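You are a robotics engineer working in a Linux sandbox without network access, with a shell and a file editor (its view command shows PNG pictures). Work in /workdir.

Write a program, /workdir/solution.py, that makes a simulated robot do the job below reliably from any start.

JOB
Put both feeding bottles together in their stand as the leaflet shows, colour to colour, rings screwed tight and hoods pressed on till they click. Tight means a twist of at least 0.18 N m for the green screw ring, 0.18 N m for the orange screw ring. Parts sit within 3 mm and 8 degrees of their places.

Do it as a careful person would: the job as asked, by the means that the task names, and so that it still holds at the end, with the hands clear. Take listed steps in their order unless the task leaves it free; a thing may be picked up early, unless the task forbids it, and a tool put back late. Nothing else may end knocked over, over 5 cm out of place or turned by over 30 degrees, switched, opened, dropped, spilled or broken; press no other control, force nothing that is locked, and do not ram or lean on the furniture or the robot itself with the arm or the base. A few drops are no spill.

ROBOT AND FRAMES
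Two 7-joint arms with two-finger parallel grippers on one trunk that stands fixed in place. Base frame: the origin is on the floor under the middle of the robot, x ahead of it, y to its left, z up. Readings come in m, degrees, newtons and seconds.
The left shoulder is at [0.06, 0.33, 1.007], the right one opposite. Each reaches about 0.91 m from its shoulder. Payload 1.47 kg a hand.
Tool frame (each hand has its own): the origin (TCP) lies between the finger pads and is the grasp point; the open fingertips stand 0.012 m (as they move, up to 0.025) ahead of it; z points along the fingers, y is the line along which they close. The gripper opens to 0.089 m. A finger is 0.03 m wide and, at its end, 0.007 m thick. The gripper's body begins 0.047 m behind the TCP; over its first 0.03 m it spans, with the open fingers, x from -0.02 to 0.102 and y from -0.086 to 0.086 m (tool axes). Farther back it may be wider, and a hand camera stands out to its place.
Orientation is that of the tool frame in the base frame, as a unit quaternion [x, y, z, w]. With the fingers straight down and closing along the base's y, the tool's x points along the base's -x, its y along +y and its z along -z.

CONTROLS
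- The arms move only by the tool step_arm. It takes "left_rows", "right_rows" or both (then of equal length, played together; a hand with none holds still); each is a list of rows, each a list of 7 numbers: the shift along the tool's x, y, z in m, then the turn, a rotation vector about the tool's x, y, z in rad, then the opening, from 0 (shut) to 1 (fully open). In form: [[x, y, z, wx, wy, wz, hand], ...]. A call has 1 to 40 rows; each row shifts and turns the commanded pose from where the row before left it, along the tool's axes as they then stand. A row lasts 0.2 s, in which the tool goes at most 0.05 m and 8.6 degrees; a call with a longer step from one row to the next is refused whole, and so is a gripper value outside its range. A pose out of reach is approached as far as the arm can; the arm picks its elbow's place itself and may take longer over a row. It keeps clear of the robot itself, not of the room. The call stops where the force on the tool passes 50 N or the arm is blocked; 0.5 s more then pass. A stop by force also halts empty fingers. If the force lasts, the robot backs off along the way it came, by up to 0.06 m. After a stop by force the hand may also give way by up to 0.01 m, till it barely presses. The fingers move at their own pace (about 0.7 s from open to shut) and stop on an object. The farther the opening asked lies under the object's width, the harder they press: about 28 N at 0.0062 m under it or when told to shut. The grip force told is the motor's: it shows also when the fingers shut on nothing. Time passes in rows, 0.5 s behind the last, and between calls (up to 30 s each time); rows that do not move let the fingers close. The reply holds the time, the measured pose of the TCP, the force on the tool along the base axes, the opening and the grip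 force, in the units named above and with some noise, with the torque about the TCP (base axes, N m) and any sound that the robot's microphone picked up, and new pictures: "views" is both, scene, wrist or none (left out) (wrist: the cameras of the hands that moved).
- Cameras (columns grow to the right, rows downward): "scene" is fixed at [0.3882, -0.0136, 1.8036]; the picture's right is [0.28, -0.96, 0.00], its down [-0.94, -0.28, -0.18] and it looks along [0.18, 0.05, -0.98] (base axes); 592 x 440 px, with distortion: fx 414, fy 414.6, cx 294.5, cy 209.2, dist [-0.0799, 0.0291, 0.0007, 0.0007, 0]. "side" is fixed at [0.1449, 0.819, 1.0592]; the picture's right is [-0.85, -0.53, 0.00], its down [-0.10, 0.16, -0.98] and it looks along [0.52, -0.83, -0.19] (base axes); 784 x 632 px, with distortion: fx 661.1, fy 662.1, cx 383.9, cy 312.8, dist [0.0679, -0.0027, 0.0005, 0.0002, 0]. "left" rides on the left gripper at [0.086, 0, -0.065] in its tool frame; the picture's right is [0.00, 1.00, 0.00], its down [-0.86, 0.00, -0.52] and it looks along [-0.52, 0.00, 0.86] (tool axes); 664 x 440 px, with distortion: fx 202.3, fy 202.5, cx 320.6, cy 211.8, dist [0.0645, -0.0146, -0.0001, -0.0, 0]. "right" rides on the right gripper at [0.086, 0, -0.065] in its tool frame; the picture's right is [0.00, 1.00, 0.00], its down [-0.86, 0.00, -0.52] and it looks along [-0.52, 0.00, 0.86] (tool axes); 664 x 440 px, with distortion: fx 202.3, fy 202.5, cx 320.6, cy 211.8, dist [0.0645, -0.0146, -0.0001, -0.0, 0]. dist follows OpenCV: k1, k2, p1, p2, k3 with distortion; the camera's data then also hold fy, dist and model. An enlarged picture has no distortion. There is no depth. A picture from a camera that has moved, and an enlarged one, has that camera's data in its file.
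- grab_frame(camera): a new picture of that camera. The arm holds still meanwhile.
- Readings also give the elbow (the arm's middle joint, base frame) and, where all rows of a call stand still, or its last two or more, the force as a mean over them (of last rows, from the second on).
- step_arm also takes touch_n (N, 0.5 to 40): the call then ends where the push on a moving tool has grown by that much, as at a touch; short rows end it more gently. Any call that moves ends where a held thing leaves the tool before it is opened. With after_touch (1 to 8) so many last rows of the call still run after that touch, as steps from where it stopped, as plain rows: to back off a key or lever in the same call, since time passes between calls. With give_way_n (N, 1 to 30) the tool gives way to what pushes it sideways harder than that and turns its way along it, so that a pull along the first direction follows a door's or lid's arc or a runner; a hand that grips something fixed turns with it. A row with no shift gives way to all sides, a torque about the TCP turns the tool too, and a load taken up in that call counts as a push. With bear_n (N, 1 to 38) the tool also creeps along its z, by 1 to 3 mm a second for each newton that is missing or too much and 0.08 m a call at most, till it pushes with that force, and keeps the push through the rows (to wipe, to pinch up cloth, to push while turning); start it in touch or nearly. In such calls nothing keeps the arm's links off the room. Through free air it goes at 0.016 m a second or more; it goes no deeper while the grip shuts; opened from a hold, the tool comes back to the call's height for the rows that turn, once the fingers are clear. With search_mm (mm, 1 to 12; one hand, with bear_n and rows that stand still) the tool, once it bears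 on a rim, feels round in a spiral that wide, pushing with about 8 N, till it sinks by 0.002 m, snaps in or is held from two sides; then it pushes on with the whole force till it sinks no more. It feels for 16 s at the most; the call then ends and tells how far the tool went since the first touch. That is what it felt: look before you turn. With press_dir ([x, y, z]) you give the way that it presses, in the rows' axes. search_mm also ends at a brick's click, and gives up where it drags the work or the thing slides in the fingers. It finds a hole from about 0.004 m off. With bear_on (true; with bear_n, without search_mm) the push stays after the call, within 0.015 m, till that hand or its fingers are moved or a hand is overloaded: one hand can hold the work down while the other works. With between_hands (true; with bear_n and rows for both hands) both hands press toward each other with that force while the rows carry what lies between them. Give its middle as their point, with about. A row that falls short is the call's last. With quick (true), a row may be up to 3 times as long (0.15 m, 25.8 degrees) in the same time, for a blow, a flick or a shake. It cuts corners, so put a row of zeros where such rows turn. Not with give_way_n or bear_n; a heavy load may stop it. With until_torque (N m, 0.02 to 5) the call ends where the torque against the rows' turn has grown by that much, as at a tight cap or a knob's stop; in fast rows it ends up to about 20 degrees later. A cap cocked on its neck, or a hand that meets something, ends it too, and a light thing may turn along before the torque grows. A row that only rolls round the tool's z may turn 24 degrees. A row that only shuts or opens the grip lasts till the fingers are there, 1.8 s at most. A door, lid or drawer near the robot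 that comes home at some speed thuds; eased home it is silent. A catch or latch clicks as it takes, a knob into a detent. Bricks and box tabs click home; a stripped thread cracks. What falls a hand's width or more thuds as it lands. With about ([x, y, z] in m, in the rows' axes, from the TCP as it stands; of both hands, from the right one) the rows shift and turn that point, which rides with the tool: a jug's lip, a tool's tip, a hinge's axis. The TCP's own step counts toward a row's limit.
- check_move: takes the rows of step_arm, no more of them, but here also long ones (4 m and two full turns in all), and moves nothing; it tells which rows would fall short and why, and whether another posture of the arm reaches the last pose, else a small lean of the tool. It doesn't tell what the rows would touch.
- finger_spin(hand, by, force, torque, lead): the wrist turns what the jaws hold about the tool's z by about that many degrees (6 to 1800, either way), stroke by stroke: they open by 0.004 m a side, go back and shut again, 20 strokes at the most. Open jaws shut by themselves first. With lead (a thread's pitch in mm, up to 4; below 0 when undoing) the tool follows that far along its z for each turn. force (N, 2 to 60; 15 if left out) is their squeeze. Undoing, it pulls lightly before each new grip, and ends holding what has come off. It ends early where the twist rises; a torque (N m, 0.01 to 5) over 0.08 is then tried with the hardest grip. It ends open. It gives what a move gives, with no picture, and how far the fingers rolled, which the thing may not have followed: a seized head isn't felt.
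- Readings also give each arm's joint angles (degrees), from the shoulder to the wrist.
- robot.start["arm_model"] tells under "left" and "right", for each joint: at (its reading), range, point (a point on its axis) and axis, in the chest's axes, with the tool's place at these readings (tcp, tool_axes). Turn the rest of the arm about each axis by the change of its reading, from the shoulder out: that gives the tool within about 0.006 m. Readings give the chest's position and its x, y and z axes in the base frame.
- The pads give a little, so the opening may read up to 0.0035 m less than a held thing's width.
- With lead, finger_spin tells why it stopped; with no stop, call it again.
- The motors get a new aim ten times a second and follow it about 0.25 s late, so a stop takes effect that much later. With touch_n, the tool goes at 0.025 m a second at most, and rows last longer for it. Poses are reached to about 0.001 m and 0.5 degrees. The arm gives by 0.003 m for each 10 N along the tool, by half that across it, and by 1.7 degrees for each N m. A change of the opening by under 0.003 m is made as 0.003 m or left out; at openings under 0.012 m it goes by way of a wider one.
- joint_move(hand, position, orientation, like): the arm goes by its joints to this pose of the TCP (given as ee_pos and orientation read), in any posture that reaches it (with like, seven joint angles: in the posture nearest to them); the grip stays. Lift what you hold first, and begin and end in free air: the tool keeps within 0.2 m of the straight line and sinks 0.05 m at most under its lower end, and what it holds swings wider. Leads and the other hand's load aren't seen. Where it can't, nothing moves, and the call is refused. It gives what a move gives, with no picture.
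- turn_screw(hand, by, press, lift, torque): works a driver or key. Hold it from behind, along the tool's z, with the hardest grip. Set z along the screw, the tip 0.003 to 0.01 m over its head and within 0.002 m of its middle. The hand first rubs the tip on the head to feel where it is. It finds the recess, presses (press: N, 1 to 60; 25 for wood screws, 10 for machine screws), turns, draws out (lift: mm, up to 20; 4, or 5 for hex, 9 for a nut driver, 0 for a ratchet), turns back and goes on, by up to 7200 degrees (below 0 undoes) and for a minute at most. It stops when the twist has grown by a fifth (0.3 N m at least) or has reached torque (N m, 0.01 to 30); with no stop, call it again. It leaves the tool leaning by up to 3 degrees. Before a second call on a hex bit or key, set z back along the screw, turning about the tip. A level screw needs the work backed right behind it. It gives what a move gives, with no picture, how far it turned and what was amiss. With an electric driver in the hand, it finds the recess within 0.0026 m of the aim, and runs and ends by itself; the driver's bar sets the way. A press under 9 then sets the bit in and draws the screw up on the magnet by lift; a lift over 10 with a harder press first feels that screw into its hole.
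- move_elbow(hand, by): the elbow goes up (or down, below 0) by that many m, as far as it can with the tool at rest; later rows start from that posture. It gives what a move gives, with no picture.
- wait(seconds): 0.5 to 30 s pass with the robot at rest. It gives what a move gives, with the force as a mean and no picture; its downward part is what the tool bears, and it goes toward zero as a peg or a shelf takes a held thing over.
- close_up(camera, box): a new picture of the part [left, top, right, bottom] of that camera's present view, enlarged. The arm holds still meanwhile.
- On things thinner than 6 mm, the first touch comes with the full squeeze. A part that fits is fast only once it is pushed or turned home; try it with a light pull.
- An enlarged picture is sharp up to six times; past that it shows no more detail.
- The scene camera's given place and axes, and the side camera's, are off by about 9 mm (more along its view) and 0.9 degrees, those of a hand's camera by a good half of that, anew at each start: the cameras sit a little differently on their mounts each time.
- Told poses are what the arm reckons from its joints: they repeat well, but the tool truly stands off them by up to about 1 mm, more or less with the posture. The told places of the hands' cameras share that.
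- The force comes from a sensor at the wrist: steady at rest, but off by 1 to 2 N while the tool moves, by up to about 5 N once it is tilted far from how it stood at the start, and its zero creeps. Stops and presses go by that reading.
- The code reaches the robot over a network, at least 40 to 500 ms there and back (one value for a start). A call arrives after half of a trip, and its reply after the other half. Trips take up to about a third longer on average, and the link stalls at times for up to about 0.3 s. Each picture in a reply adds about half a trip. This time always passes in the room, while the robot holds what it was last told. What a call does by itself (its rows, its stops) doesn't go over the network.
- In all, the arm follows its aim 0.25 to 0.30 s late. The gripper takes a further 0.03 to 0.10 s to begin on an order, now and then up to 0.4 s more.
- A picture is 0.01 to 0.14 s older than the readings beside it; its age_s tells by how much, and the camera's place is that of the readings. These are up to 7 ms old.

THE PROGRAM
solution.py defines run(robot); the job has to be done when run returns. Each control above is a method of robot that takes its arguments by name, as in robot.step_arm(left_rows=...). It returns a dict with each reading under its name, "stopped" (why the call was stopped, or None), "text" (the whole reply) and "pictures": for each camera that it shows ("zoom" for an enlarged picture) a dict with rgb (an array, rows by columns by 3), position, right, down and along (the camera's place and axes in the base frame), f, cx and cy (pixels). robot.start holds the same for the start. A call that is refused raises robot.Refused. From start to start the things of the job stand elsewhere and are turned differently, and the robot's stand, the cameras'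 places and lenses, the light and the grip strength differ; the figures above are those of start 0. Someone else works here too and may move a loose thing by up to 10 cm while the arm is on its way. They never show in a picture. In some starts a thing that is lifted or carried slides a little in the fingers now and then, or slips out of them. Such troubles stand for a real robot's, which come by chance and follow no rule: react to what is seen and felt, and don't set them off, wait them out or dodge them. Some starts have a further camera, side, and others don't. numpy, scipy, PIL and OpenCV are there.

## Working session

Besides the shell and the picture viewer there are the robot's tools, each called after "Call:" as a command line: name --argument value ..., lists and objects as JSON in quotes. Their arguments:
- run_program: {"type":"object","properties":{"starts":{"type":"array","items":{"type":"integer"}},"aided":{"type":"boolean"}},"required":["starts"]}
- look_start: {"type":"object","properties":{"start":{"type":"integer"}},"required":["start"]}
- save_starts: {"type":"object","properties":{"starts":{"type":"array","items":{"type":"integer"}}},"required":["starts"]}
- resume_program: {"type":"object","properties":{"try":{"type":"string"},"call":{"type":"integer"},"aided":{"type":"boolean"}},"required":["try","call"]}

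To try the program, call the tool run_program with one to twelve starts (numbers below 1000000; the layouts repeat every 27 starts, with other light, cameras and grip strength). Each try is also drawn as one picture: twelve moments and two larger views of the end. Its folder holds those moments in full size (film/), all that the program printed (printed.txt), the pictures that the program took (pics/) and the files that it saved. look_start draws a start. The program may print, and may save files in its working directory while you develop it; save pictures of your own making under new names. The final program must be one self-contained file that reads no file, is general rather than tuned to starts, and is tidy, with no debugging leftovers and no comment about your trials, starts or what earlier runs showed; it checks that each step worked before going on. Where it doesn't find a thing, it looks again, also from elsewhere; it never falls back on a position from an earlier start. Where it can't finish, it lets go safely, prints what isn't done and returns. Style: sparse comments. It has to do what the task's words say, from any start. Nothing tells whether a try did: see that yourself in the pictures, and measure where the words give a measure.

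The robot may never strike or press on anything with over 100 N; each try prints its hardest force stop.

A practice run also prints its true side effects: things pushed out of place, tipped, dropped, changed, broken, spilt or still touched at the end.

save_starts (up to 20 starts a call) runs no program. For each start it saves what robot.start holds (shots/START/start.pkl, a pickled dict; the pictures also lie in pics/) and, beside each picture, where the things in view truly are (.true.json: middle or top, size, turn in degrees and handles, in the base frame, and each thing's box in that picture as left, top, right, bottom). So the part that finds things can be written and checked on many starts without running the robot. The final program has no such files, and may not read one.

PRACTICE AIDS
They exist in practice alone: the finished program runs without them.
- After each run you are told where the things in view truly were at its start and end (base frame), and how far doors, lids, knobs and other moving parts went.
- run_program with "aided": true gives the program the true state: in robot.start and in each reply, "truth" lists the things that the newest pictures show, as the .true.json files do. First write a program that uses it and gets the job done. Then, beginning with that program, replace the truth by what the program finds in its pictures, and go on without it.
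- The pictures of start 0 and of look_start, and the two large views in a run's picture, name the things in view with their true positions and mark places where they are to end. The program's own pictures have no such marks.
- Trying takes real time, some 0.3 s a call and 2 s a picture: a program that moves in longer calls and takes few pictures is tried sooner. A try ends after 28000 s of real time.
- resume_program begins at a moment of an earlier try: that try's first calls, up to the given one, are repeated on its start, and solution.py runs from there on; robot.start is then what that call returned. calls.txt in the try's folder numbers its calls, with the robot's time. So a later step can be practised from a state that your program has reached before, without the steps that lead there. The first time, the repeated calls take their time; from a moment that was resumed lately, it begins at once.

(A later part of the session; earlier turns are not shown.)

View /workdir/tmp/a.png

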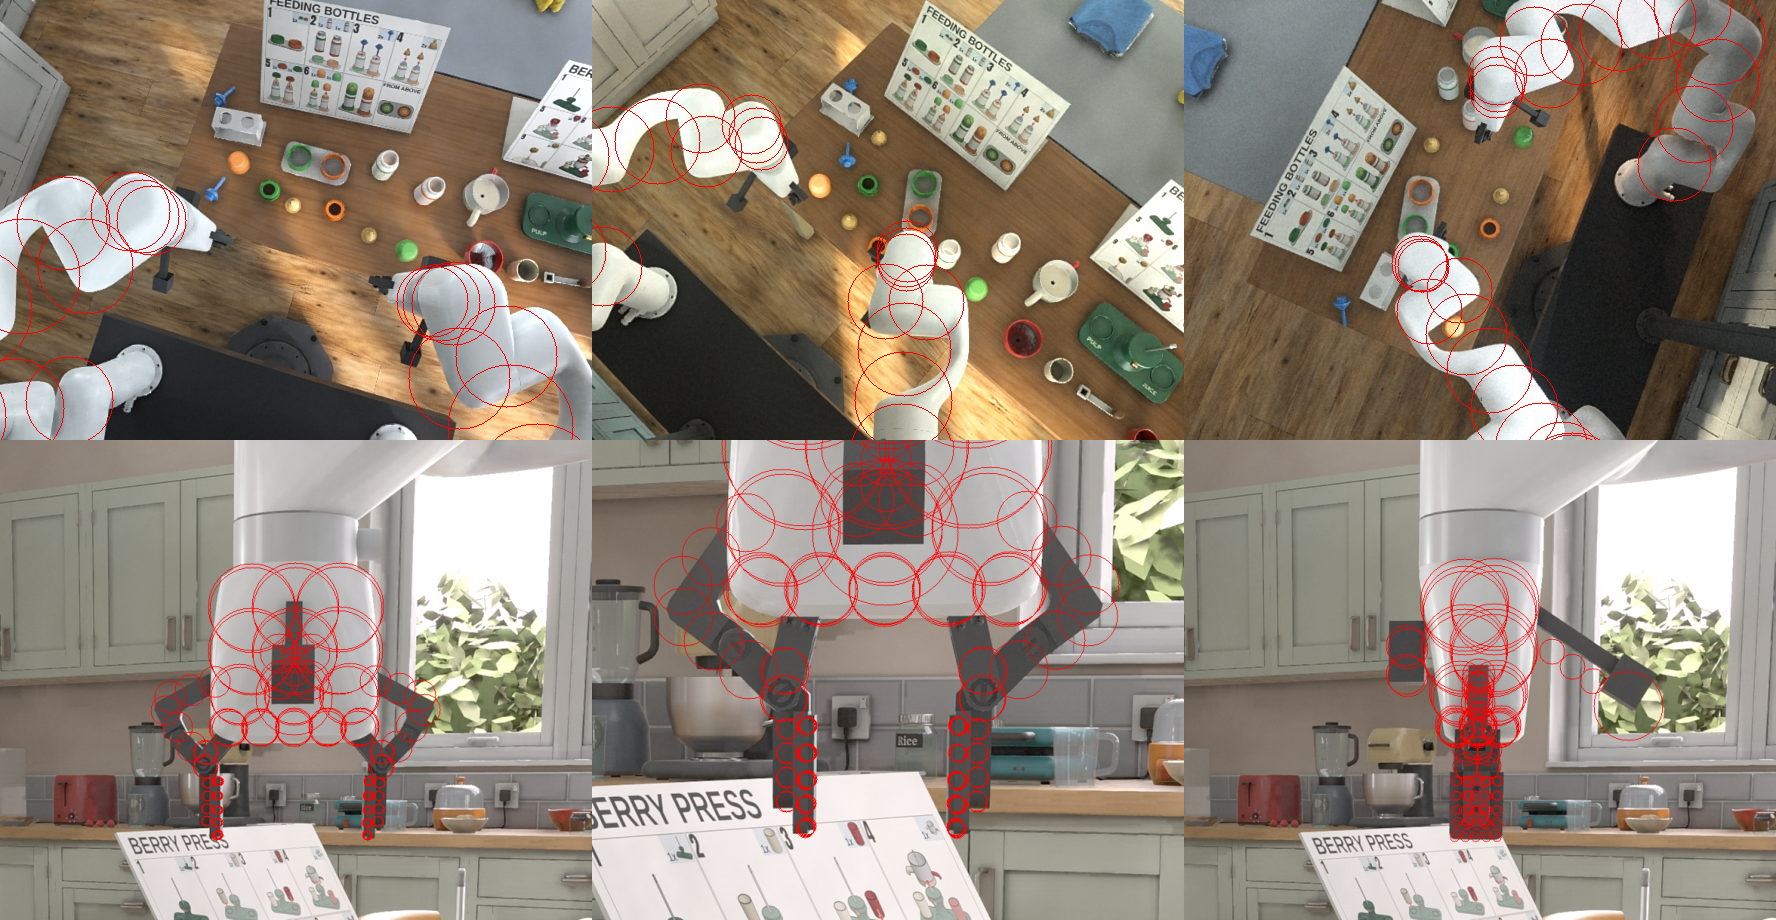

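```bash
cd /workdir; ls -la; cat src/10_kin.py
```

```text
total 48
drwxr-xr-x  9 agent agent 4096 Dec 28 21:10 .
drwxr-xr-x 22 root  root  4096 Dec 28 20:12 ..
drwxr-xr-x  2 agent agent 4096 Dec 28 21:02 exp
drwxr-xr-x  2 agent agent 4096 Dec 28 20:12 pics
drwxr-xr-x 14 agent agent 4096 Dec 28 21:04 runs
drwxr-xr-x 29 agent agent 4096 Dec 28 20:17 shots
-rw-r--r--  1 agent agent 4733 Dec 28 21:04 solution.py
drwxr-xr-x  2 agent agent 4096 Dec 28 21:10 src
drwxr-xr-x  3 agent agent 4096 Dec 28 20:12 start0
drwxr-xr-x  2 agent agent 4096 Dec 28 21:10 tmp
"""Assemble two feeding bottles in their stand: bottles, vent tubes, teats, rings, hoods."""
import itertools

import cv2
import numpy as np
from scipy import ndimage
from scipy.spatial.distance import cdist
from scipy.spatial.transform import Rotation

MM = 1e-3
TABLE = 0.74
HANDS = ("left", "right")
COLOURS = ("green", "orange")
X, Y, UP = np.eye(3)
FULL_OPENING = 0.0888


class Trouble(Exception):
    """A step did not work out."""


# ---------------------------------------------------------------- geometry

def unit(v):
    return v / np.maximum(np.linalg.norm(v, axis=-1, keepdims=True), 1e-12)


def turn(axis, degrees):
    return Rotation.from_rotvec(np.multiply.outer(np.radians(degrees), axis)).as_matrix()


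def pose(position=(0, 0, 0), axes=np.eye(3)):
    position, axes = np.asarray(position, float), np.asarray(axes, float)
    T = np.zeros(np.broadcast_shapes(position.shape[:-1], axes.shape[:-2]) + (4, 4))
    T[..., :3, :3], T[..., :3, 3], T[..., 3, 3] = axes, position, 1
    return T


def shifted(T, by):
    return pose(T[..., :3, 3] + by, T[..., :3, :3])


def apply(T, points):
    return points @ np.swapaxes(T[..., :3, :3], -1, -2) + T[..., None, :3, 3]


def inverse(T):
    return np.linalg.inv(T)


def about(centre, axes):
    return pose(centre - axes @ centre, axes)


def along(position, axis):
    """A pose whose z lies along the given axis."""
    z = unit(np.asarray(axis, float))
    y = unit(np.cross(z, X if abs(z[2]) > 0.9 else -UP))
    return pose(position, np.column_stack([np.cross(y, z), y, z]))


def angle(a, b):
    return np.degrees(np.arccos(np.clip(np.sum(unit(a) * unit(b), -1), -1, 1)))


def tool_axes(heading, lean=0.0):
    """Fingers down, hand camera behind the heading; lean swings the fingertips toward the heading."""
    return turn(UP, heading) @ turn(Y, -np.asarray(lean, float)) @ np.diag([-1.0, 1, -1])


def between(A, B, count):
    """Poses on the straight way from A to B, without A."""
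    share = np.arange(1, count + 1)[:, None] / count
    spin = Rotation.from_matrix(A[:3, :3].T @ B[:3, :3]).as_rotvec()
    return pose(A[:3, 3] + share * (B[:3, 3] - A[:3, 3]),
                A[:3, :3] @ Rotation.from_rotvec(share * spin).as_matrix())


# ---------------------------------------------------------------- the robot's body

def fingertip(width):
    """How far the fingertips stand ahead of the TCP at this opening."""
    return np.sqrt(0.055 ** 2 - (width / 2 - 0.009) ** 2) - 0.030


def lattice(xs, ys, zs, radius):
    return np.array([(x, y, z, radius) for x in xs for y in ys for z in zs])


def hand_spheres(width):
    """Rows of x, y, z, radius in the tool frame."""
    w, tip = width / 2 / MM, fingertip(width) / MM
    swing = np.arcsin((w - 9) / 55)
    knuckle = np.array([35 + 53 * np.sin(swing + 0.56), -91 + 53 * np.cos(swing + 0.56)])
    root, joint = np.array([35, -91]), np.array([w + 11, tip - 46])
    links = [a + s * (b - a) for a, b in ((root, knuckle), (joint, knuckle)) for s in (0.3, 0.6, 0.85)]
    side = np.vstack([
        lattice((-12.8, -6.4, 0, 6.4, 12.8), [w + 3.2], tip - np.array([3.2, 11, 19, 28, 37]), 3.2),
        lattice((-4.5, 4.5), [w + 10], tip - np.array([12, 20, 28, 36]), 3.6),
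        lattice((-7, 7), [joint[0]], [joint[1], joint[1] - 9], 8),
        [(0, y, z, 10) for y, z in links]])
    body = np.vstack([
        lattice((-14, 0, 14), (-41, -21, 0, 21, 41), [-58], 12),
        lattice((-11, 11), (-34, 0, 34), [-78], 19),
        lattice((-9, 9), (-27, 0, 27), (-104, -130), 27),
        lattice([-45], (-10, 10), (-90, -107), 13),
        lattice([93], [0], [-71], 22),
        [(x, 0, -71 - (93 - x) * 0.68, 8) for x in (45, 58, 71)]])
    return np.vstack([side, side * (1, -1, 1, 1), body]) * MM


class Arm:
    """Kinematics of one arm, for whole batches of joint angles (radians)."""

    POSTURE = np.array([0, 0.05, 1, 0, 0.15, 0, 0.1])

    def __init__(self, start, hand):
        model = start["arm_model"][hand]
        chest = pose(start["chest position"], np.array(start["chest axes"]).T)
        self.at = np.radians(model["at"])
        self.low, self.high = np.radians(model["range"]).T
        self.points = apply(chest, np.array(model["point"]))
        self.axes = unit(np.array(model["axis"]) @ chest[:3, :3].T)
        axes = Rotation.from_matrix(np.array(model["tool_axes"]).T).as_matrix()
        self.tool = chest @ pose(model["tcp"], axes)
        self.shoulder = self.points[1]
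        self.cross = np.cross(np.eye(3), self.axes[:, None])
        shoulder, upper, elbow, wrist, flange = self.points[[1, 2, 3, 4, 6]]
        forearm = self.axes[4] * np.sign(self.axes[4] @ (elbow - wrist))
        links = [(2, shoulder + s * (upper - shoulder), 0.08) for s in (0, 0.35, 0.7)]
        links += [(3, elbow, 0.085)]
        links += [(4, wrist + s * forearm, 0.066) for s in (0.07, 0.14, 0.21, 0.28)]
        links += [(4, wrist + s * self.axes[5], 0.056) for s in (-0.03, 0.03)]
        links += [(5, flange - s * self.tool[:3, 2], 0.048) for s in (0.015, 0.05, 0.09)]
        self.link = np.array([link[0] for link in links])
        self.centres = np.array([link[1] for link in links])
        self.radii = np.array([link[2] for link in links])

    def frames(self, q):
        d = (q - self.at)[..., None, None]
        R = np.eye(3) + np.sin(d) * self.cross + (1 - np.cos(d)) * (self.cross @ self.cross)
        F = pose(self.points - (R @ self.points[..., None])[..., 0], R)
        for j in range(1, 7):
            F[..., j, :, :] = F[..., j - 1, :, :] @ F[..., j, :, :]
        return F

    def forward(self, q):
        return self.frames(q)[..., 6, :, :] @ self.tool

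    def spheres(self, q):
        F = self.frames(q)[..., self.link, :, :]
        return (F[..., :3, :3] @ self.centres[..., None])[..., 0] + F[..., :3, 3]

    def slack(self, q):
        """Degrees left to the nearest joint limit."""
        return np.degrees(np.minimum(q - self.low, self.high - q).min(-1))

    def solve(self, goals, q, rounds=30, posture=True):
        """Joint angles for each goal, starting from q, and whether they reach it."""
        q = np.array(np.broadcast_to(q, (len(goals), 7)))
        for k in range(rounds + 1):
            F = self.frames(q)
            T = F[:, 6] @ self.tool
            spin = Rotation.from_matrix(goals[:, :3, :3] @ np.swapaxes(T[:, :3, :3], 1, 2)).as_rotvec()
            miss = np.hstack([goals[:, :3, 3] - T[:, :3, 3], 0.25 * spin])
            if k == rounds:
                return q, np.linalg.norm(miss, axis=1) < 0.7 * MM
            axes = (F[..., :3, :3] @ self.axes[..., None])[..., 0]
            points = (F[..., :3, :3] @ self.points[..., None])[..., 0] + F[..., :3, 3]
            Jt = np.concatenate([np.cross(axes, T[:, None, :3, 3] - points), 0.25 * axes], 2)
            J = np.swapaxes(Jt, 1, 2)
            wish = np.zeros_like(q)
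            if posture and k < rounds - 6:
                wish = np.clip(q, self.low + 0.5, self.high - 0.5) - q - 0.3 * self.POSTURE * q
            damping = 1e-5 + 0.05 * np.sum(miss ** 2, 1)
            rest = miss[..., None] - J @ wish[..., None]
            step = wish + (Jt @ np.linalg.solve(J @ Jt + damping[:, None, None] * np.eye(6), rest))[..., 0]
            step /= np.maximum(1, np.abs(step).max(1, keepdims=True) / 0.5)
            q = q + step
            if posture and k < rounds // 2:
                q[:, 6] = (q[:, 6] + np.pi) % (2 * np.pi) - np.pi
            q = np.clip(q, self.low, self.high)

    def postures(self, goals, wrists=(0,)):
        """Elbow-up solutions for the goals, one set for each seed of the forearm's roll."""
        out = goals[:, :3, 3] - 0.2 * goals[:, :3, 2] - self.shoulder
        found = []
        for wrist in wrists:
            q = np.tile(np.radians([0, 15, 0, 100, wrist, 60, 0]), (len(goals), 1))
            q[:, 0] = np.arctan2(out[:, 1], out[:, 0]) * self.axes[0, 2]
            x = self.forward(q)[:, :3, :2]
            roll = np.arctan2(*np.einsum("nij,ni->jn", x, goals[:, :3, 0])[::-1])
            q[:, 6] = roll * (self.axes[6] @ self.tool[:3, 2])
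            found.append(self.solve(goals, q))
        return np.concatenate([f[0] for f in found]), np.concatenate([f[1] for f in found])

    def follow(self, q, goals):
        """The joint path along which the arm itself would track the goals (steps, batch, 4, 4)."""
        path, good = [], np.ones(len(q), bool)
        for goal in goals:
            q, reached = self.solve(goal, q, 4, posture=False)
            good &= reached & (self.slack(q) > 3)
            path.append(q)
        return np.array(path), good
```

```bash
cd /workdir; cat exp/lib.py; ls exp tmp runs; cat tmp/mz.py; cat tmp/tk.py; head -40 tmp/truth.txt
```

```text
import numpy as np, pickle
from scipy.spatial.transform import Rotation as Rot
np.set_printoptions(precision=4,suppress=True,linewidth=200)
DOWN=np.diag([-1.,1,-1])
def rz(d): return Rot.from_euler('z',d,degrees=True).as_matrix()
def ry(d): return Rot.from_euler('y',d,degrees=True).as_matrix()
def rx(d): return Rot.from_euler('x',d,degrees=True).as_matrix()
class B:
    def __init__(s,robot):
        s.r=robot; s.st=dict(robot.start); s.g={h:min(1,s.st[h+'_opening']/0.0888) for h in('left','right')}; s.n=0
        s.truth=robot.start.get('truth'); s.cmd={h:s.pose(h) for h in('left','right')}
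    def call(s,name,**k):
        r=getattr(s.r,name)(**k); s.st.update(r); s.n+=1
        if r.get('truth'): s.truth=r['truth']
        if r['stopped'] or name in('finger_spin','joint_move') or 'bear_n' in k or 'give_way_n' in k:
            for h in('left','right'):
                if k.get('hand')==h or h+'_rows' in k: s.cmd[h]=s.pose(h)
        return r
    def pose(s,h): return np.array(s.st[h+'_ee_pos']),Rot.from_quat(s.st[h+'_orientation']).as_matrix()
    def rows(s,h,p,R,g,step=0.04,turn=7):
        p0,R0=s.cmd[h]; w=Rot.from_matrix(R0.T@R).as_rotvec()
        n=int(max(1,np.ceil(np.linalg.norm(p-p0)/step),np.ceil(np.degrees(np.linalg.norm(w))/turn)))
        out=[]
        for i in range(n):
            Ri=R0@Rot.from_rotvec(w*i/n).as_matrix()
            out.append([*map(float,Ri.T@(p-p0)/n),*map(float,w/n),float(g)])
        return out
    def go(s,h,p=None,R=None,g=None,step=0.04,turn=7,still=0,**k):
        p0,R0=s.cmd[h]; p=p0 if p is None else np.array(p,float); R=R0 if R is None else R
        if g is not None: s.g[h]=g
        rows=s.rows(h,p,R,s.g[h],step,turn)+[[0]*6+[float(s.g[h])]]*still
        s.cmd[h]=(p,R)
        while rows:
            r=s.call('step_arm',**{h+'_rows':rows[:40]},**k); rows=rows[40:]
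            if r['stopped']: break
        q,Q=s.pose(h)
        print(s.n,h,'t',r['clock'],'at',q,'err',np.round((q-p)*1000,1),'%.2f'%np.degrees(Rot.from_matrix(Q.T@R).magnitude()),'F',r[h+'_wrist_force'],'Tz',r[h+'_ft_torque'][2],'op',r[h+'_opening'],r[h+'_grasp_force'],(r['stopped'] or '')[:75],[l[:150] for l in s.extra(r) if not l.startswith('stopped')],'q',np.round(r[h+'_joint angles']).astype(int).tolist())
        return r
    def extra(s,r):
        return [l for l in r['text'].split('\n') if not l.startswith(('left_','right_','chest','clock','left joints','right joints'))]
    def thing(s,name,near=None):
        c=[t for t in s.truth if t['name']==name]
        if near is not None: c.sort(key=lambda t:np.linalg.norm(np.array(t['centre'][:2])-near[:2]))
        return c[0]
    def zoom(s,cam,P,size,save=None):
        c=s.st['pictures'].get(cam) if cam in s.st.get('pictures',{}) else None
        if cam not in CAMS: CAMS[cam]=s.call('grab_frame',camera=cam)['pictures'][cam]
        c=dict(CAMS[cam])
        if cam in('left','right'):
            p,R=s.pose(cam); c['position']=p+R@[0.086,0,-0.065]; c['right']=R@[0,1,0]; c['down']=R@[-.856,0,-.517]; c['along']=R@[-.517,0,.856]
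        d=np.array(P)-c['position']; z=d@c['along']; u=c['cx']+c['f']*(d@c['right'])/z; v=c['cy']+c['f']*(d@c['down'])/z
        H,W=c['rgb'].shape[:2] if 'rgb' in c else c['shape']; hh=c['f']*size/z/2; hw=hh*W/H
        box=[int(max(0,u-hw)),int(max(0,v-hh)),int(min(W,u+hw)),int(min(H,v+hh))]
        r=s.call('close_up',camera=cam,box=box)
        return r
CAMS={'left':dict(f=202.3,cx=320.6,cy=211.8,shape=(440,664)),'right':dict(f=202.3,cx=320.6,cy=211.8,shape=(440,664))}

def tr(b,*names):
    print('   TRUTH',[(t['name'],t['centre'],t['yaw'],t['tilt']) for t in b.truth if any(n in t['name'] for n in names)])
def ventdir(pic):
    import cv2
    im=pic['rgb'].astype(int); m=(im[...,2]>im[...,0]+40)
    n,l,st,_=cv2.connectedComponentsWithStats(m.astype(np.uint8)); m=l==1+np.argmax(st[1:,4])
    v,u=np.nonzero(m); d=pic['along']+np.outer((u-pic['cx'])/pic['f'],pic['right'])+np.outer((v-pic['cy'])/pic['f'],pic['down'])
    X=pic['position']+d*((0.759-pic['position'][2])/d[:,2])[:,None]; c=X.mean(0)
    k=np.argsort(-np.linalg.norm(X-c,axis=1))[:30]; e=d[k].mean(0); tip=pic['position']+e*(0.744-pic['position'][2])/e[2]
    a=c-tip; a[2]=0
    return a/np.linalg.norm(a)
exp:
e1.py
e2.py
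e3.py
e4.py
e5.py
e6.py
e7.py
e8.py
lib.py

runs:
003_start0
004_start0
005_start0
006_start9
007_start9
008_start9
009_start9
010_start9
011_start9
012_start9
013_start9
014_start9

tmp:
a.png
b.png
c.png
m0.png
m1.png
m2.png
mont.py
mz.py
prof.py
tk.py
tr.py
truth.txt
import cv2,glob,numpy as np,sys
d=sys.argv[1] if len(sys.argv)>1 and sys.argv[1]!='-' else sorted(glob.glob('runs/*'))[-1]
pat=sys.argv[2] if len(sys.argv)>2 else '*zoom*'
cols=int(sys.argv[3]) if len(sys.argv)>3 else 3
w=int(sys.argv[4]) if len(sys.argv)>4 else 520
f=sorted(glob.glob(d+'/pics/'+pat+'.png'))
if len(sys.argv)>5: f=eval('f['+sys.argv[5]+']')
I=[]
for x in f:
    im=cv2.imread(x); h=int(w*0.8); s=min(w/im.shape[1],h/im.shape[0]); im=cv2.resize(im,None,fx=s,fy=s,interpolation=cv2.INTER_AREA)
    o=np.zeros((h,w,3),np.uint8); o[:im.shape[0],:im.shape[1]]=im[:h,:w]; cv2.putText(o,x.split('/')[-1][:-4],(3,14),0,0.5,(0,255,255),1); I.append(o)
while len(I)%cols: I.append(I[0]*0)
cv2.imwrite('tmp/a.png',np.vstack([np.hstack(I[i:i+cols]) for i in range(0,len(I),cols)]))
print(d,len(f))
exec(open('src/10_kin.py').read())
import pickle,json,time
np.set_printoptions(precision=3,suppress=True,linewidth=200)
st=pickle.load(open('shots/9/start.pkl','rb'))
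A={h:Arm(st,h) for h in HANDS}
print(A['right'].forward(np.radians([174,-107,-103,107,-11,-83,-84]))[:3,3],'exp .5863 .0471 .8049')
print(A['left'].forward(np.radians([72,31,-47,139,175,74,-157]))[:3,3],'exp .5863 .0594 .8936')
# emulate logged moves
for h,q0,p,q1 in [('right',[38,31,-29,87,16,66,-174],[0.597,0.052,0.92],[49,43,-22,66,16,74,-152]),('right',[16,-9,-3,126,-1,63,-137],[0.5962,0.0518,0.9577],[31,41,8,60,-5,79,-112]),('left',[-54,11,74,114,-12,64,-175],[0.597,0.0532,0.9581],[-11,39,56,81,-32,77,-154]),('left',[62,15,-39,137,31,46,-152],[0.3988,0.1477,0.9783],[65,-12,-41,124,6,74,-127])]:
    q=np.radians(q0); T=A[h].forward(q); G=between(T,pose(p,T[:3,:3]),10)
    P,ok=A[h].follow(q[None],G[:,None]); print(np.degrees(P[-1,0]).round(),q1)
t=time.time(); G=pose([0.6,0.05,0.88],tool_axes(np.arange(-180,180,5.),0))
for h in HANDS:
    q,ok=A[h].postures(G); print(ok.mean(),A[h].slack(q).min(),time.time()-t)
print(np.degrees(q[::12]).round())
G=pose([0.6,0.05,0.88],tool_axes(np.arange(-90,91,30.),75))
q,ok=A['right'].postures(G,(0,120,-120)); print(np.c_[np.degrees(q).round(),ok])
def draw(im,c,P,r):
    d=P-np.array(c['position']); z=d@c['along']; x=(d@c['right'])/z; y=(d@c['down'])/z
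    k=1+c['dist'][0]*(x*x+y*y) if 'dist' in c else 1
    for u,v,rr in zip(c['cx']+c['f']*x*k,c['cy']+c['f']*y*k,c['f']*r/z): cv2.circle(im,(int(u),int(v)),int(rr),(0,0,255),1)
I=[]
for s in (0,7,25):
    st=pickle.load(open(f'shots/{s}/start.pkl','rb')); c=st['pictures']['scene']; im=c['rgb'][...,::-1].copy()
    for h in HANDS:
        a=Arm(st,h); draw(im,c,a.spheres(a.at),a.radii)
    I.append(im)
J=[]
for n,yaw,w in (('004',0,.0888),('006',0,.044),('012',90,.0888)):
    c=json.load(open(f'runs/005_start0/pics/{n}_zoom.json')); im=cv2.imread(f'runs/005_start0/pics/{n}_zoom.png'); im=(255*(im/255)**.6).astype('u1')
    T=pose(np.array([.6,-.05,1.03])+np.array(c['right'])*-0.002+[0,0,0.0105],tool_axes(-62.36+yaw)); S=hand_spheres(w); draw(im,c,apply(T,S[:,:3]),S[:,3]); J.append(cv2.resize(im,(592,480),interpolation=cv2.INTER_AREA))
cv2.imwrite('tmp/a.png',np.vstack([np.hstack(I),np.hstack(J)]))
--- 0
   bottle stand [0.697, 0.043, 0.757] [0.18, 0.088, 0.034] -90.0 0 [0.74, 0.774] {}
   cone sieve [0.565, -0.42, 0.774] [0.083, 0.083, 0.068] -90.0 0 [0.74, 0.808] {}
   green feeding bottle [0.725, -0.13, 0.799] [0.054, 0.054, 0.118] -113.0 0 [0.74, 0.858] {}
   green hood [0.536, -0.239, 0.765] [0.055, 0.055, 0.05] -180.0 0 [0.74, 0.79] {}
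   green screw ring [0.593, 0.142, 0.75] [0.054, 0.054, 0.021] 9.0 0 [0.74, 0.761] {}
   orange feeding bottle [0.692, -0.252, 0.799] [0.054, 0.054, 0.118] -37.0 0 [0.74, 0.858] {}
   orange hood [0.641, 0.241, 0.765] [0.055, 0.055, 0.05] -7.0 0 [0.74, 0.79] {}
   orange screw ring [0.589, -0.037, 0.75] [0.054, 0.054, 0.021] 135.0 0 [0.74, 0.761] {}
   teat [0.551, -0.14, 0.761] [0.04, 0.04, 0.042] -24.0 0 [0.74, 0.782] {}
   teat [0.573, 0.071, 0.761] [0.04, 0.04, 0.042] 170.0 0 [0.74, 0.782] {}
   vent tube [0.56, 0.277, 0.754] [0.041, 0.041, 0.075] -111.0 74 [0.718, 0.789] {}
   vent tube [0.818, 0.337, 0.754] [0.041, 0.041, 0.075] -113.0 74 [0.724, 0.784] {}
--- 1
   bottle stand [0.658, 0.137, 0.757] [0.18, 0.088, 0.034] -94.0 0 [0.74, 0.774] {}
   cone sieve [0.515, -0.37, 0.774] [0.083, 0.083, 0.068] -90.0 0 [0.74, 0.808] {}
   drip rack [0.715, 0.362, 0.774] [0.132, 0.072, 0.069] -99.0 0 [0.74, 0.809] {}
   green feeding bottle [0.675, -0.03, 0.799] [0.054, 0.054, 0.118] 12.0 0 [0.74, 0.858] {}
   green hood [0.561, -0.097, 0.765] [0.055, 0.055, 0.05] -115.0 0 [0.74, 0.79] {}
   green screw ring [0.518, 0.103, 0.75] [0.054, 0.054, 0.021] 109.0 0 [0.74, 0.761] {}
   orange feeding bottle [0.687, -0.119, 0.799] [0.054, 0.054, 0.118] -119.0 0 [0.74, 0.858] {}
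   orange hood [0.506, 0.363, 0.765] [0.055, 0.055, 0.05] -41.0 0 [0.74, 0.79] {}
   orange screw ring [0.499, 0.009, 0.75] [0.054, 0.054, 0.021] 110.0 0 [0.74, 0.761] {}
   press bowl [0.679, -0.35, 0.773] [0.179, 0.092, 0.066] -12.0 0 [0.74, 0.806] {}
   pulp cup [0.515, -0.48, 0.769] [0.056, 0.056, 0.058] -90.0 0 [0.74, 0.798] {}
   teat [0.468, 0.243, 0.761] [0.04, 0.04, 0.042] -157.0 0 [0.74, 0.782] {}
   teat [0.539, 0.188, 0.761] [0.04, 0.04, 0.042] 129.0 0 [0.74, 0.782] {}
   vent tube [0.664, 0.428, 0.754] [0.041, 0.041, 0.075] -50.0 74 [0.716, 0.791] {}
   vent tube [0.763, 0.422, 0.753] [0.041, 0.041, 0.075] 25.0 74 [0.72, 0.787] {}
--- 2
   bottle stand [0.603, -0.068, 0.757] [0.18, 0.088, 0.034] -90.0 0 [0.74, 0.774] {}
   cone sieve [0.465, -0.52, 0.774] [0.083, 0.083, 0.068] -90.0 0 [0.74, 0.808] {}
   drip rack [0.671, 0.139, 0.774] [0.132, 0.072, 0.069] -67.0 0 [0.74, 0.809] {}
   green feeding bottle [0.496, -0.007, 0.799] [0.054, 0.054, 0.118] 25.0 0 [0.74, 0.858] {}
   green hood [0.596, -0.387, 0.765] [0.055, 0.055, 0.05] 103.0 0 [0.74, 0.79] {}
   green screw ring [0.488, 0.131, 0.75] [0.054, 0.054, 0.021] 12.0 0 [0.74, 0.761] {}
   orange feeding bottle [0.42, -0.291, 0.799] [0.054, 0.054, 0.118] 35.0 0 [0.74, 0.858] {}
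   orange hood [0.404, 0.035, 0.765] [0.055, 0.055, 0.05] 130.0 0 [0.74, 0.79] {}
   orange screw ring [0.611, -0.302, 0.75] [0.054, 0.054, 0.021] -37.0 0 [0.74, 0.761] {}
   teat [0.567, 0.104, 0.761] [0.04, 0.04, 0.042] 77.0 0 [0.74, 0.782] {}
```

View /workdir/start0/pics/000_scene.png

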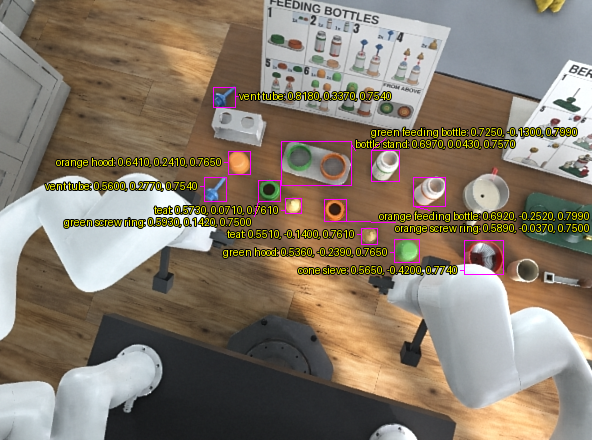

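View /workdir/start0/pics/000_left.png

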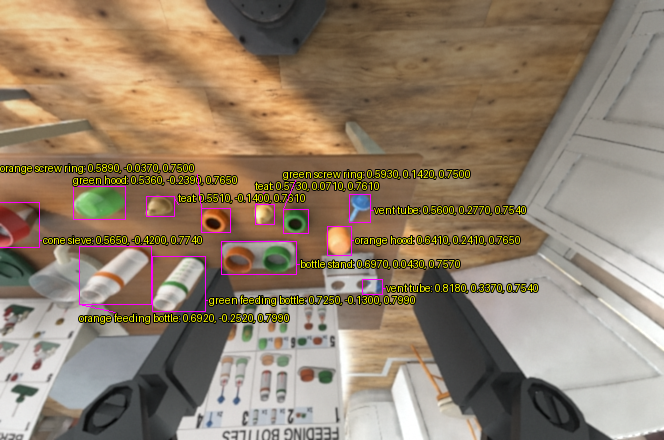

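```bash
cd /workdir; cat start0/pics/000_left.json; echo; ls runs/007_start9/pics | head -50; cat shots/3/pics/*left.true.json | head -60; python -c "
import pickle
s=pickle.load(open('shots/3/start.pkl','rb')); print(s.keys()); 
for k,v in s['pictures'].items(): print(k,{a:(b if a!='rgb' else b.shape) for a,b in v.items()})
"
```

```text
{"position": [0.3309, 0.2008, 1.1433], "right": [-0.0, 1.0, 0.0008], "down": [0.8559, -0.0004, 0.5172], "along": [0.5172, 0.0007, -0.8559], "f": 202.3, "cx": 320.6, "cy": 211.8, "fy": 202.5, "dist": [0.0645, -0.0146, -0.0001, -0.0, 0], "model": "radial", "age_s": 0.047}
039_zoom.json
039_zoom.png
043_zoom.json
043_zoom.png
045_zoom.json
045_zoom.png
047_zoom.json
047_zoom.png
051_zoom.json
051_zoom.png
054_side.json
054_side.png
055_zoom.json
055_zoom.png
057_zoom.json
057_zoom.png
061_zoom.json
061_zoom.png
068_zoom.json
068_zoom.png
072_zoom.json
072_zoom.png
077_zoom.json
077_zoom.png
082_zoom.json
082_zoom.png
086_zoom.json
086_zoom.png
088_zoom.json
088_zoom.png
{"time_s": 0.0, "things": [{"name": "bottle stand", "centre": [0.648, 0.056, 0.757], "size": [0.18, 0.088, 0.034], "yaw": -2.0, "tilt": 0, "foot_top_z": [0.74, 0.774], "box": [244, 202, 286, 266]}, {"name": "green feeding bottle", "centre": [0.527, -0.1, 0.799], "size": [0.054, 0.054, 0.118], "yaw": -82.0, "tilt": 0, "foot_top_z": [0.74, 0.858], "box": [131, 176, 199, 228]}, {"name": "vent tube", "centre": [0.521, 0.206, 0.754], "size": [0.041, 0.041, 0.075], "yaw": 125.0, "tilt": 74, "foot_top_z": [0.716, 0.791], "box": [321, 172, 342, 207]}, {"name": "teat", "centre": [0.788, 0.059, 0.761], "size": [0.04, 0.04, 0.042], "yaw": 59.0, "tilt": 0, "foot_top_z": [0.74, 0.782], "box": [267, 267, 282, 285]}, {"name": "orange feeding bottle", "centre": [0.74, -0.095, 0.799], "size":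 [0.054, 0.054, 0.118], "yaw": -128.0, "tilt": 0, "foot_top_z": [0.74, 0.858], "box": [180, 254, 220, 304]}, {"name": "vent tube", "centre": [0.854, 0.308, 0.754], "size": [0.041, 0.041, 0.075], "yaw": -55.0, "tilt": 74, "foot_top_z": [0.716, 0.791], "box": [351, 281, 364, 297]}, {"name": "teat", "centre": [0.531, -0.262, 0.761], "size": [0.04, 0.04, 0.042], "yaw": -89.0, "tilt": 0, "foot_top_z": [0.74, 0.782], "box": [84, 179, 117, 200]}, {"name": "green screw ring", "centre": [0.507, 0.034, 0.75], "size": [0.054, 0.054, 0.021], "yaw": -18.0, "tilt": 0, "foot_top_z": [0.74, 0.761], "box": [233, 168, 261, 195]}, {"name": "green hood", "centre": [0.532, -0.185, 0.765], "size": [0.055, 0.055, 0.05], "yaw": 163.0, "tilt": 0, "foot_top_z": [0.74, 0.79], "box": [115, 177, 159, 209]}, {"name": "orange screw ring", "centre": [0.613, -0.092, 0.75], "size": [0.054, 0.054, 0.021], "yaw": -75.0, "tilt": 0, "foot_top_z": [0.74, 0.761], "box": [187, 212, 215, 234]}, {"name": "orange hood", "centre": [0.628, 0.206, 0.765], "size": [0.055, 0.055, 0.05], "yaw": -46.0, "tilt": 0, "foot_top_z": [0.74, 0.79], "box": [316, 217, 339, 245]}, {"name": "cone sieve", "centre": [0.565, -0.47, 0.774], "size": [0.083, 0.083, 0.068], "yaw": -90.0, "tilt": 0, "foot_top_z": [0.74, 0.808], "box": [-38, 193, 24, 238]}]}dict_keys(['stopped', 'text', 'clock', 'left_ee_pos', 'left_orientation', 'left_wrist_force', 'left_ft_torque', 'left_opening', 'left_grasp_force', 'left_joint angles', 'left_elbow', 'right_ee_pos', 'right_orientation', 'right_wrist_force', 'right_ft_torque', 'right_opening', 'right_grasp_force', 'right_joint angles', 'right_elbow', 'chest position', 'chest axes', 'pictures', 'arm_model'])
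scene {'position': array([ 0.5452, -0.0651,  1.818 ]), 'right': array([ 0.9821, -0.1883,  0.    ]), 'down': array([-0.1873, -0.9769, -0.1034]), 'along': array([ 0.0195,  0.1015, -0.9946]), 'f': 462.5, 'cx': 294.5, 'cy': 209.2, 'fy': 463.2, 'dist': array([-0.0799,  0.0291,  0.0007,  0.0007,  0.    ]), 'model': 'radial', 'age_s': 0.028, 'rgb': (440, 592, 3)}
right {'position': array([ 0.3302, -0.2021,  1.1326]), 'right': array([ 3.e-04,  1.e+00, -9.e-04]), 'down': array([8.552e-01, 2.000e-04, 5.183e-01]), 'along': array([ 5.183e-01, -8.000e-04, -8.552e-01]), 'f': 202.3, 'cx': 320.6, 'cy': 211.8, 'fy': 202.5, 'dist': array([ 0.0645, -0.0146, -0.0001, -0.    ,  0.    ]), 'model': 'radial', 'age_s': 0.02, 'rgb': (440, 664, 3)}
left {'position': array([0.3364, 0.1885, 1.1489]), 'right': array([-2.0e-04,  1.0e+00, -1.5e-03]), 'down': array([0.8556, 0.0009, 0.5178]), 'along': array([ 0.5178, -0.0012, -0.8556]), 'f': 202.3, 'cx': 320.6, 'cy': 211.8, 'fy': 202.5, 'dist': array([ 0.0645, -0.0146, -0.0001, -0.    ,  0.    ]), 'model': 'radial', 'age_s': 0.022, 'rgb': (440, 664, 3)}
side {'position': array([ 0.2557, -0.7446,  1.2274]), 'right': array([ 0.919 , -0.3943,  0.    ]), 'down': array([-0.1625, -0.3788, -0.9111]), 'along': array([ 0.3592,  0.8373, -0.4122]), 'f': 823.6, 'cx': 383.9, 'cy': 312.8, 'fy': 824.8, 'dist': array([ 0.0679, -0.0027,  0.0005,  0.0002,  0.    ]), 'model': 'radial', 'age_s': 0.024, 'rgb': (632, 784, 3)}
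```

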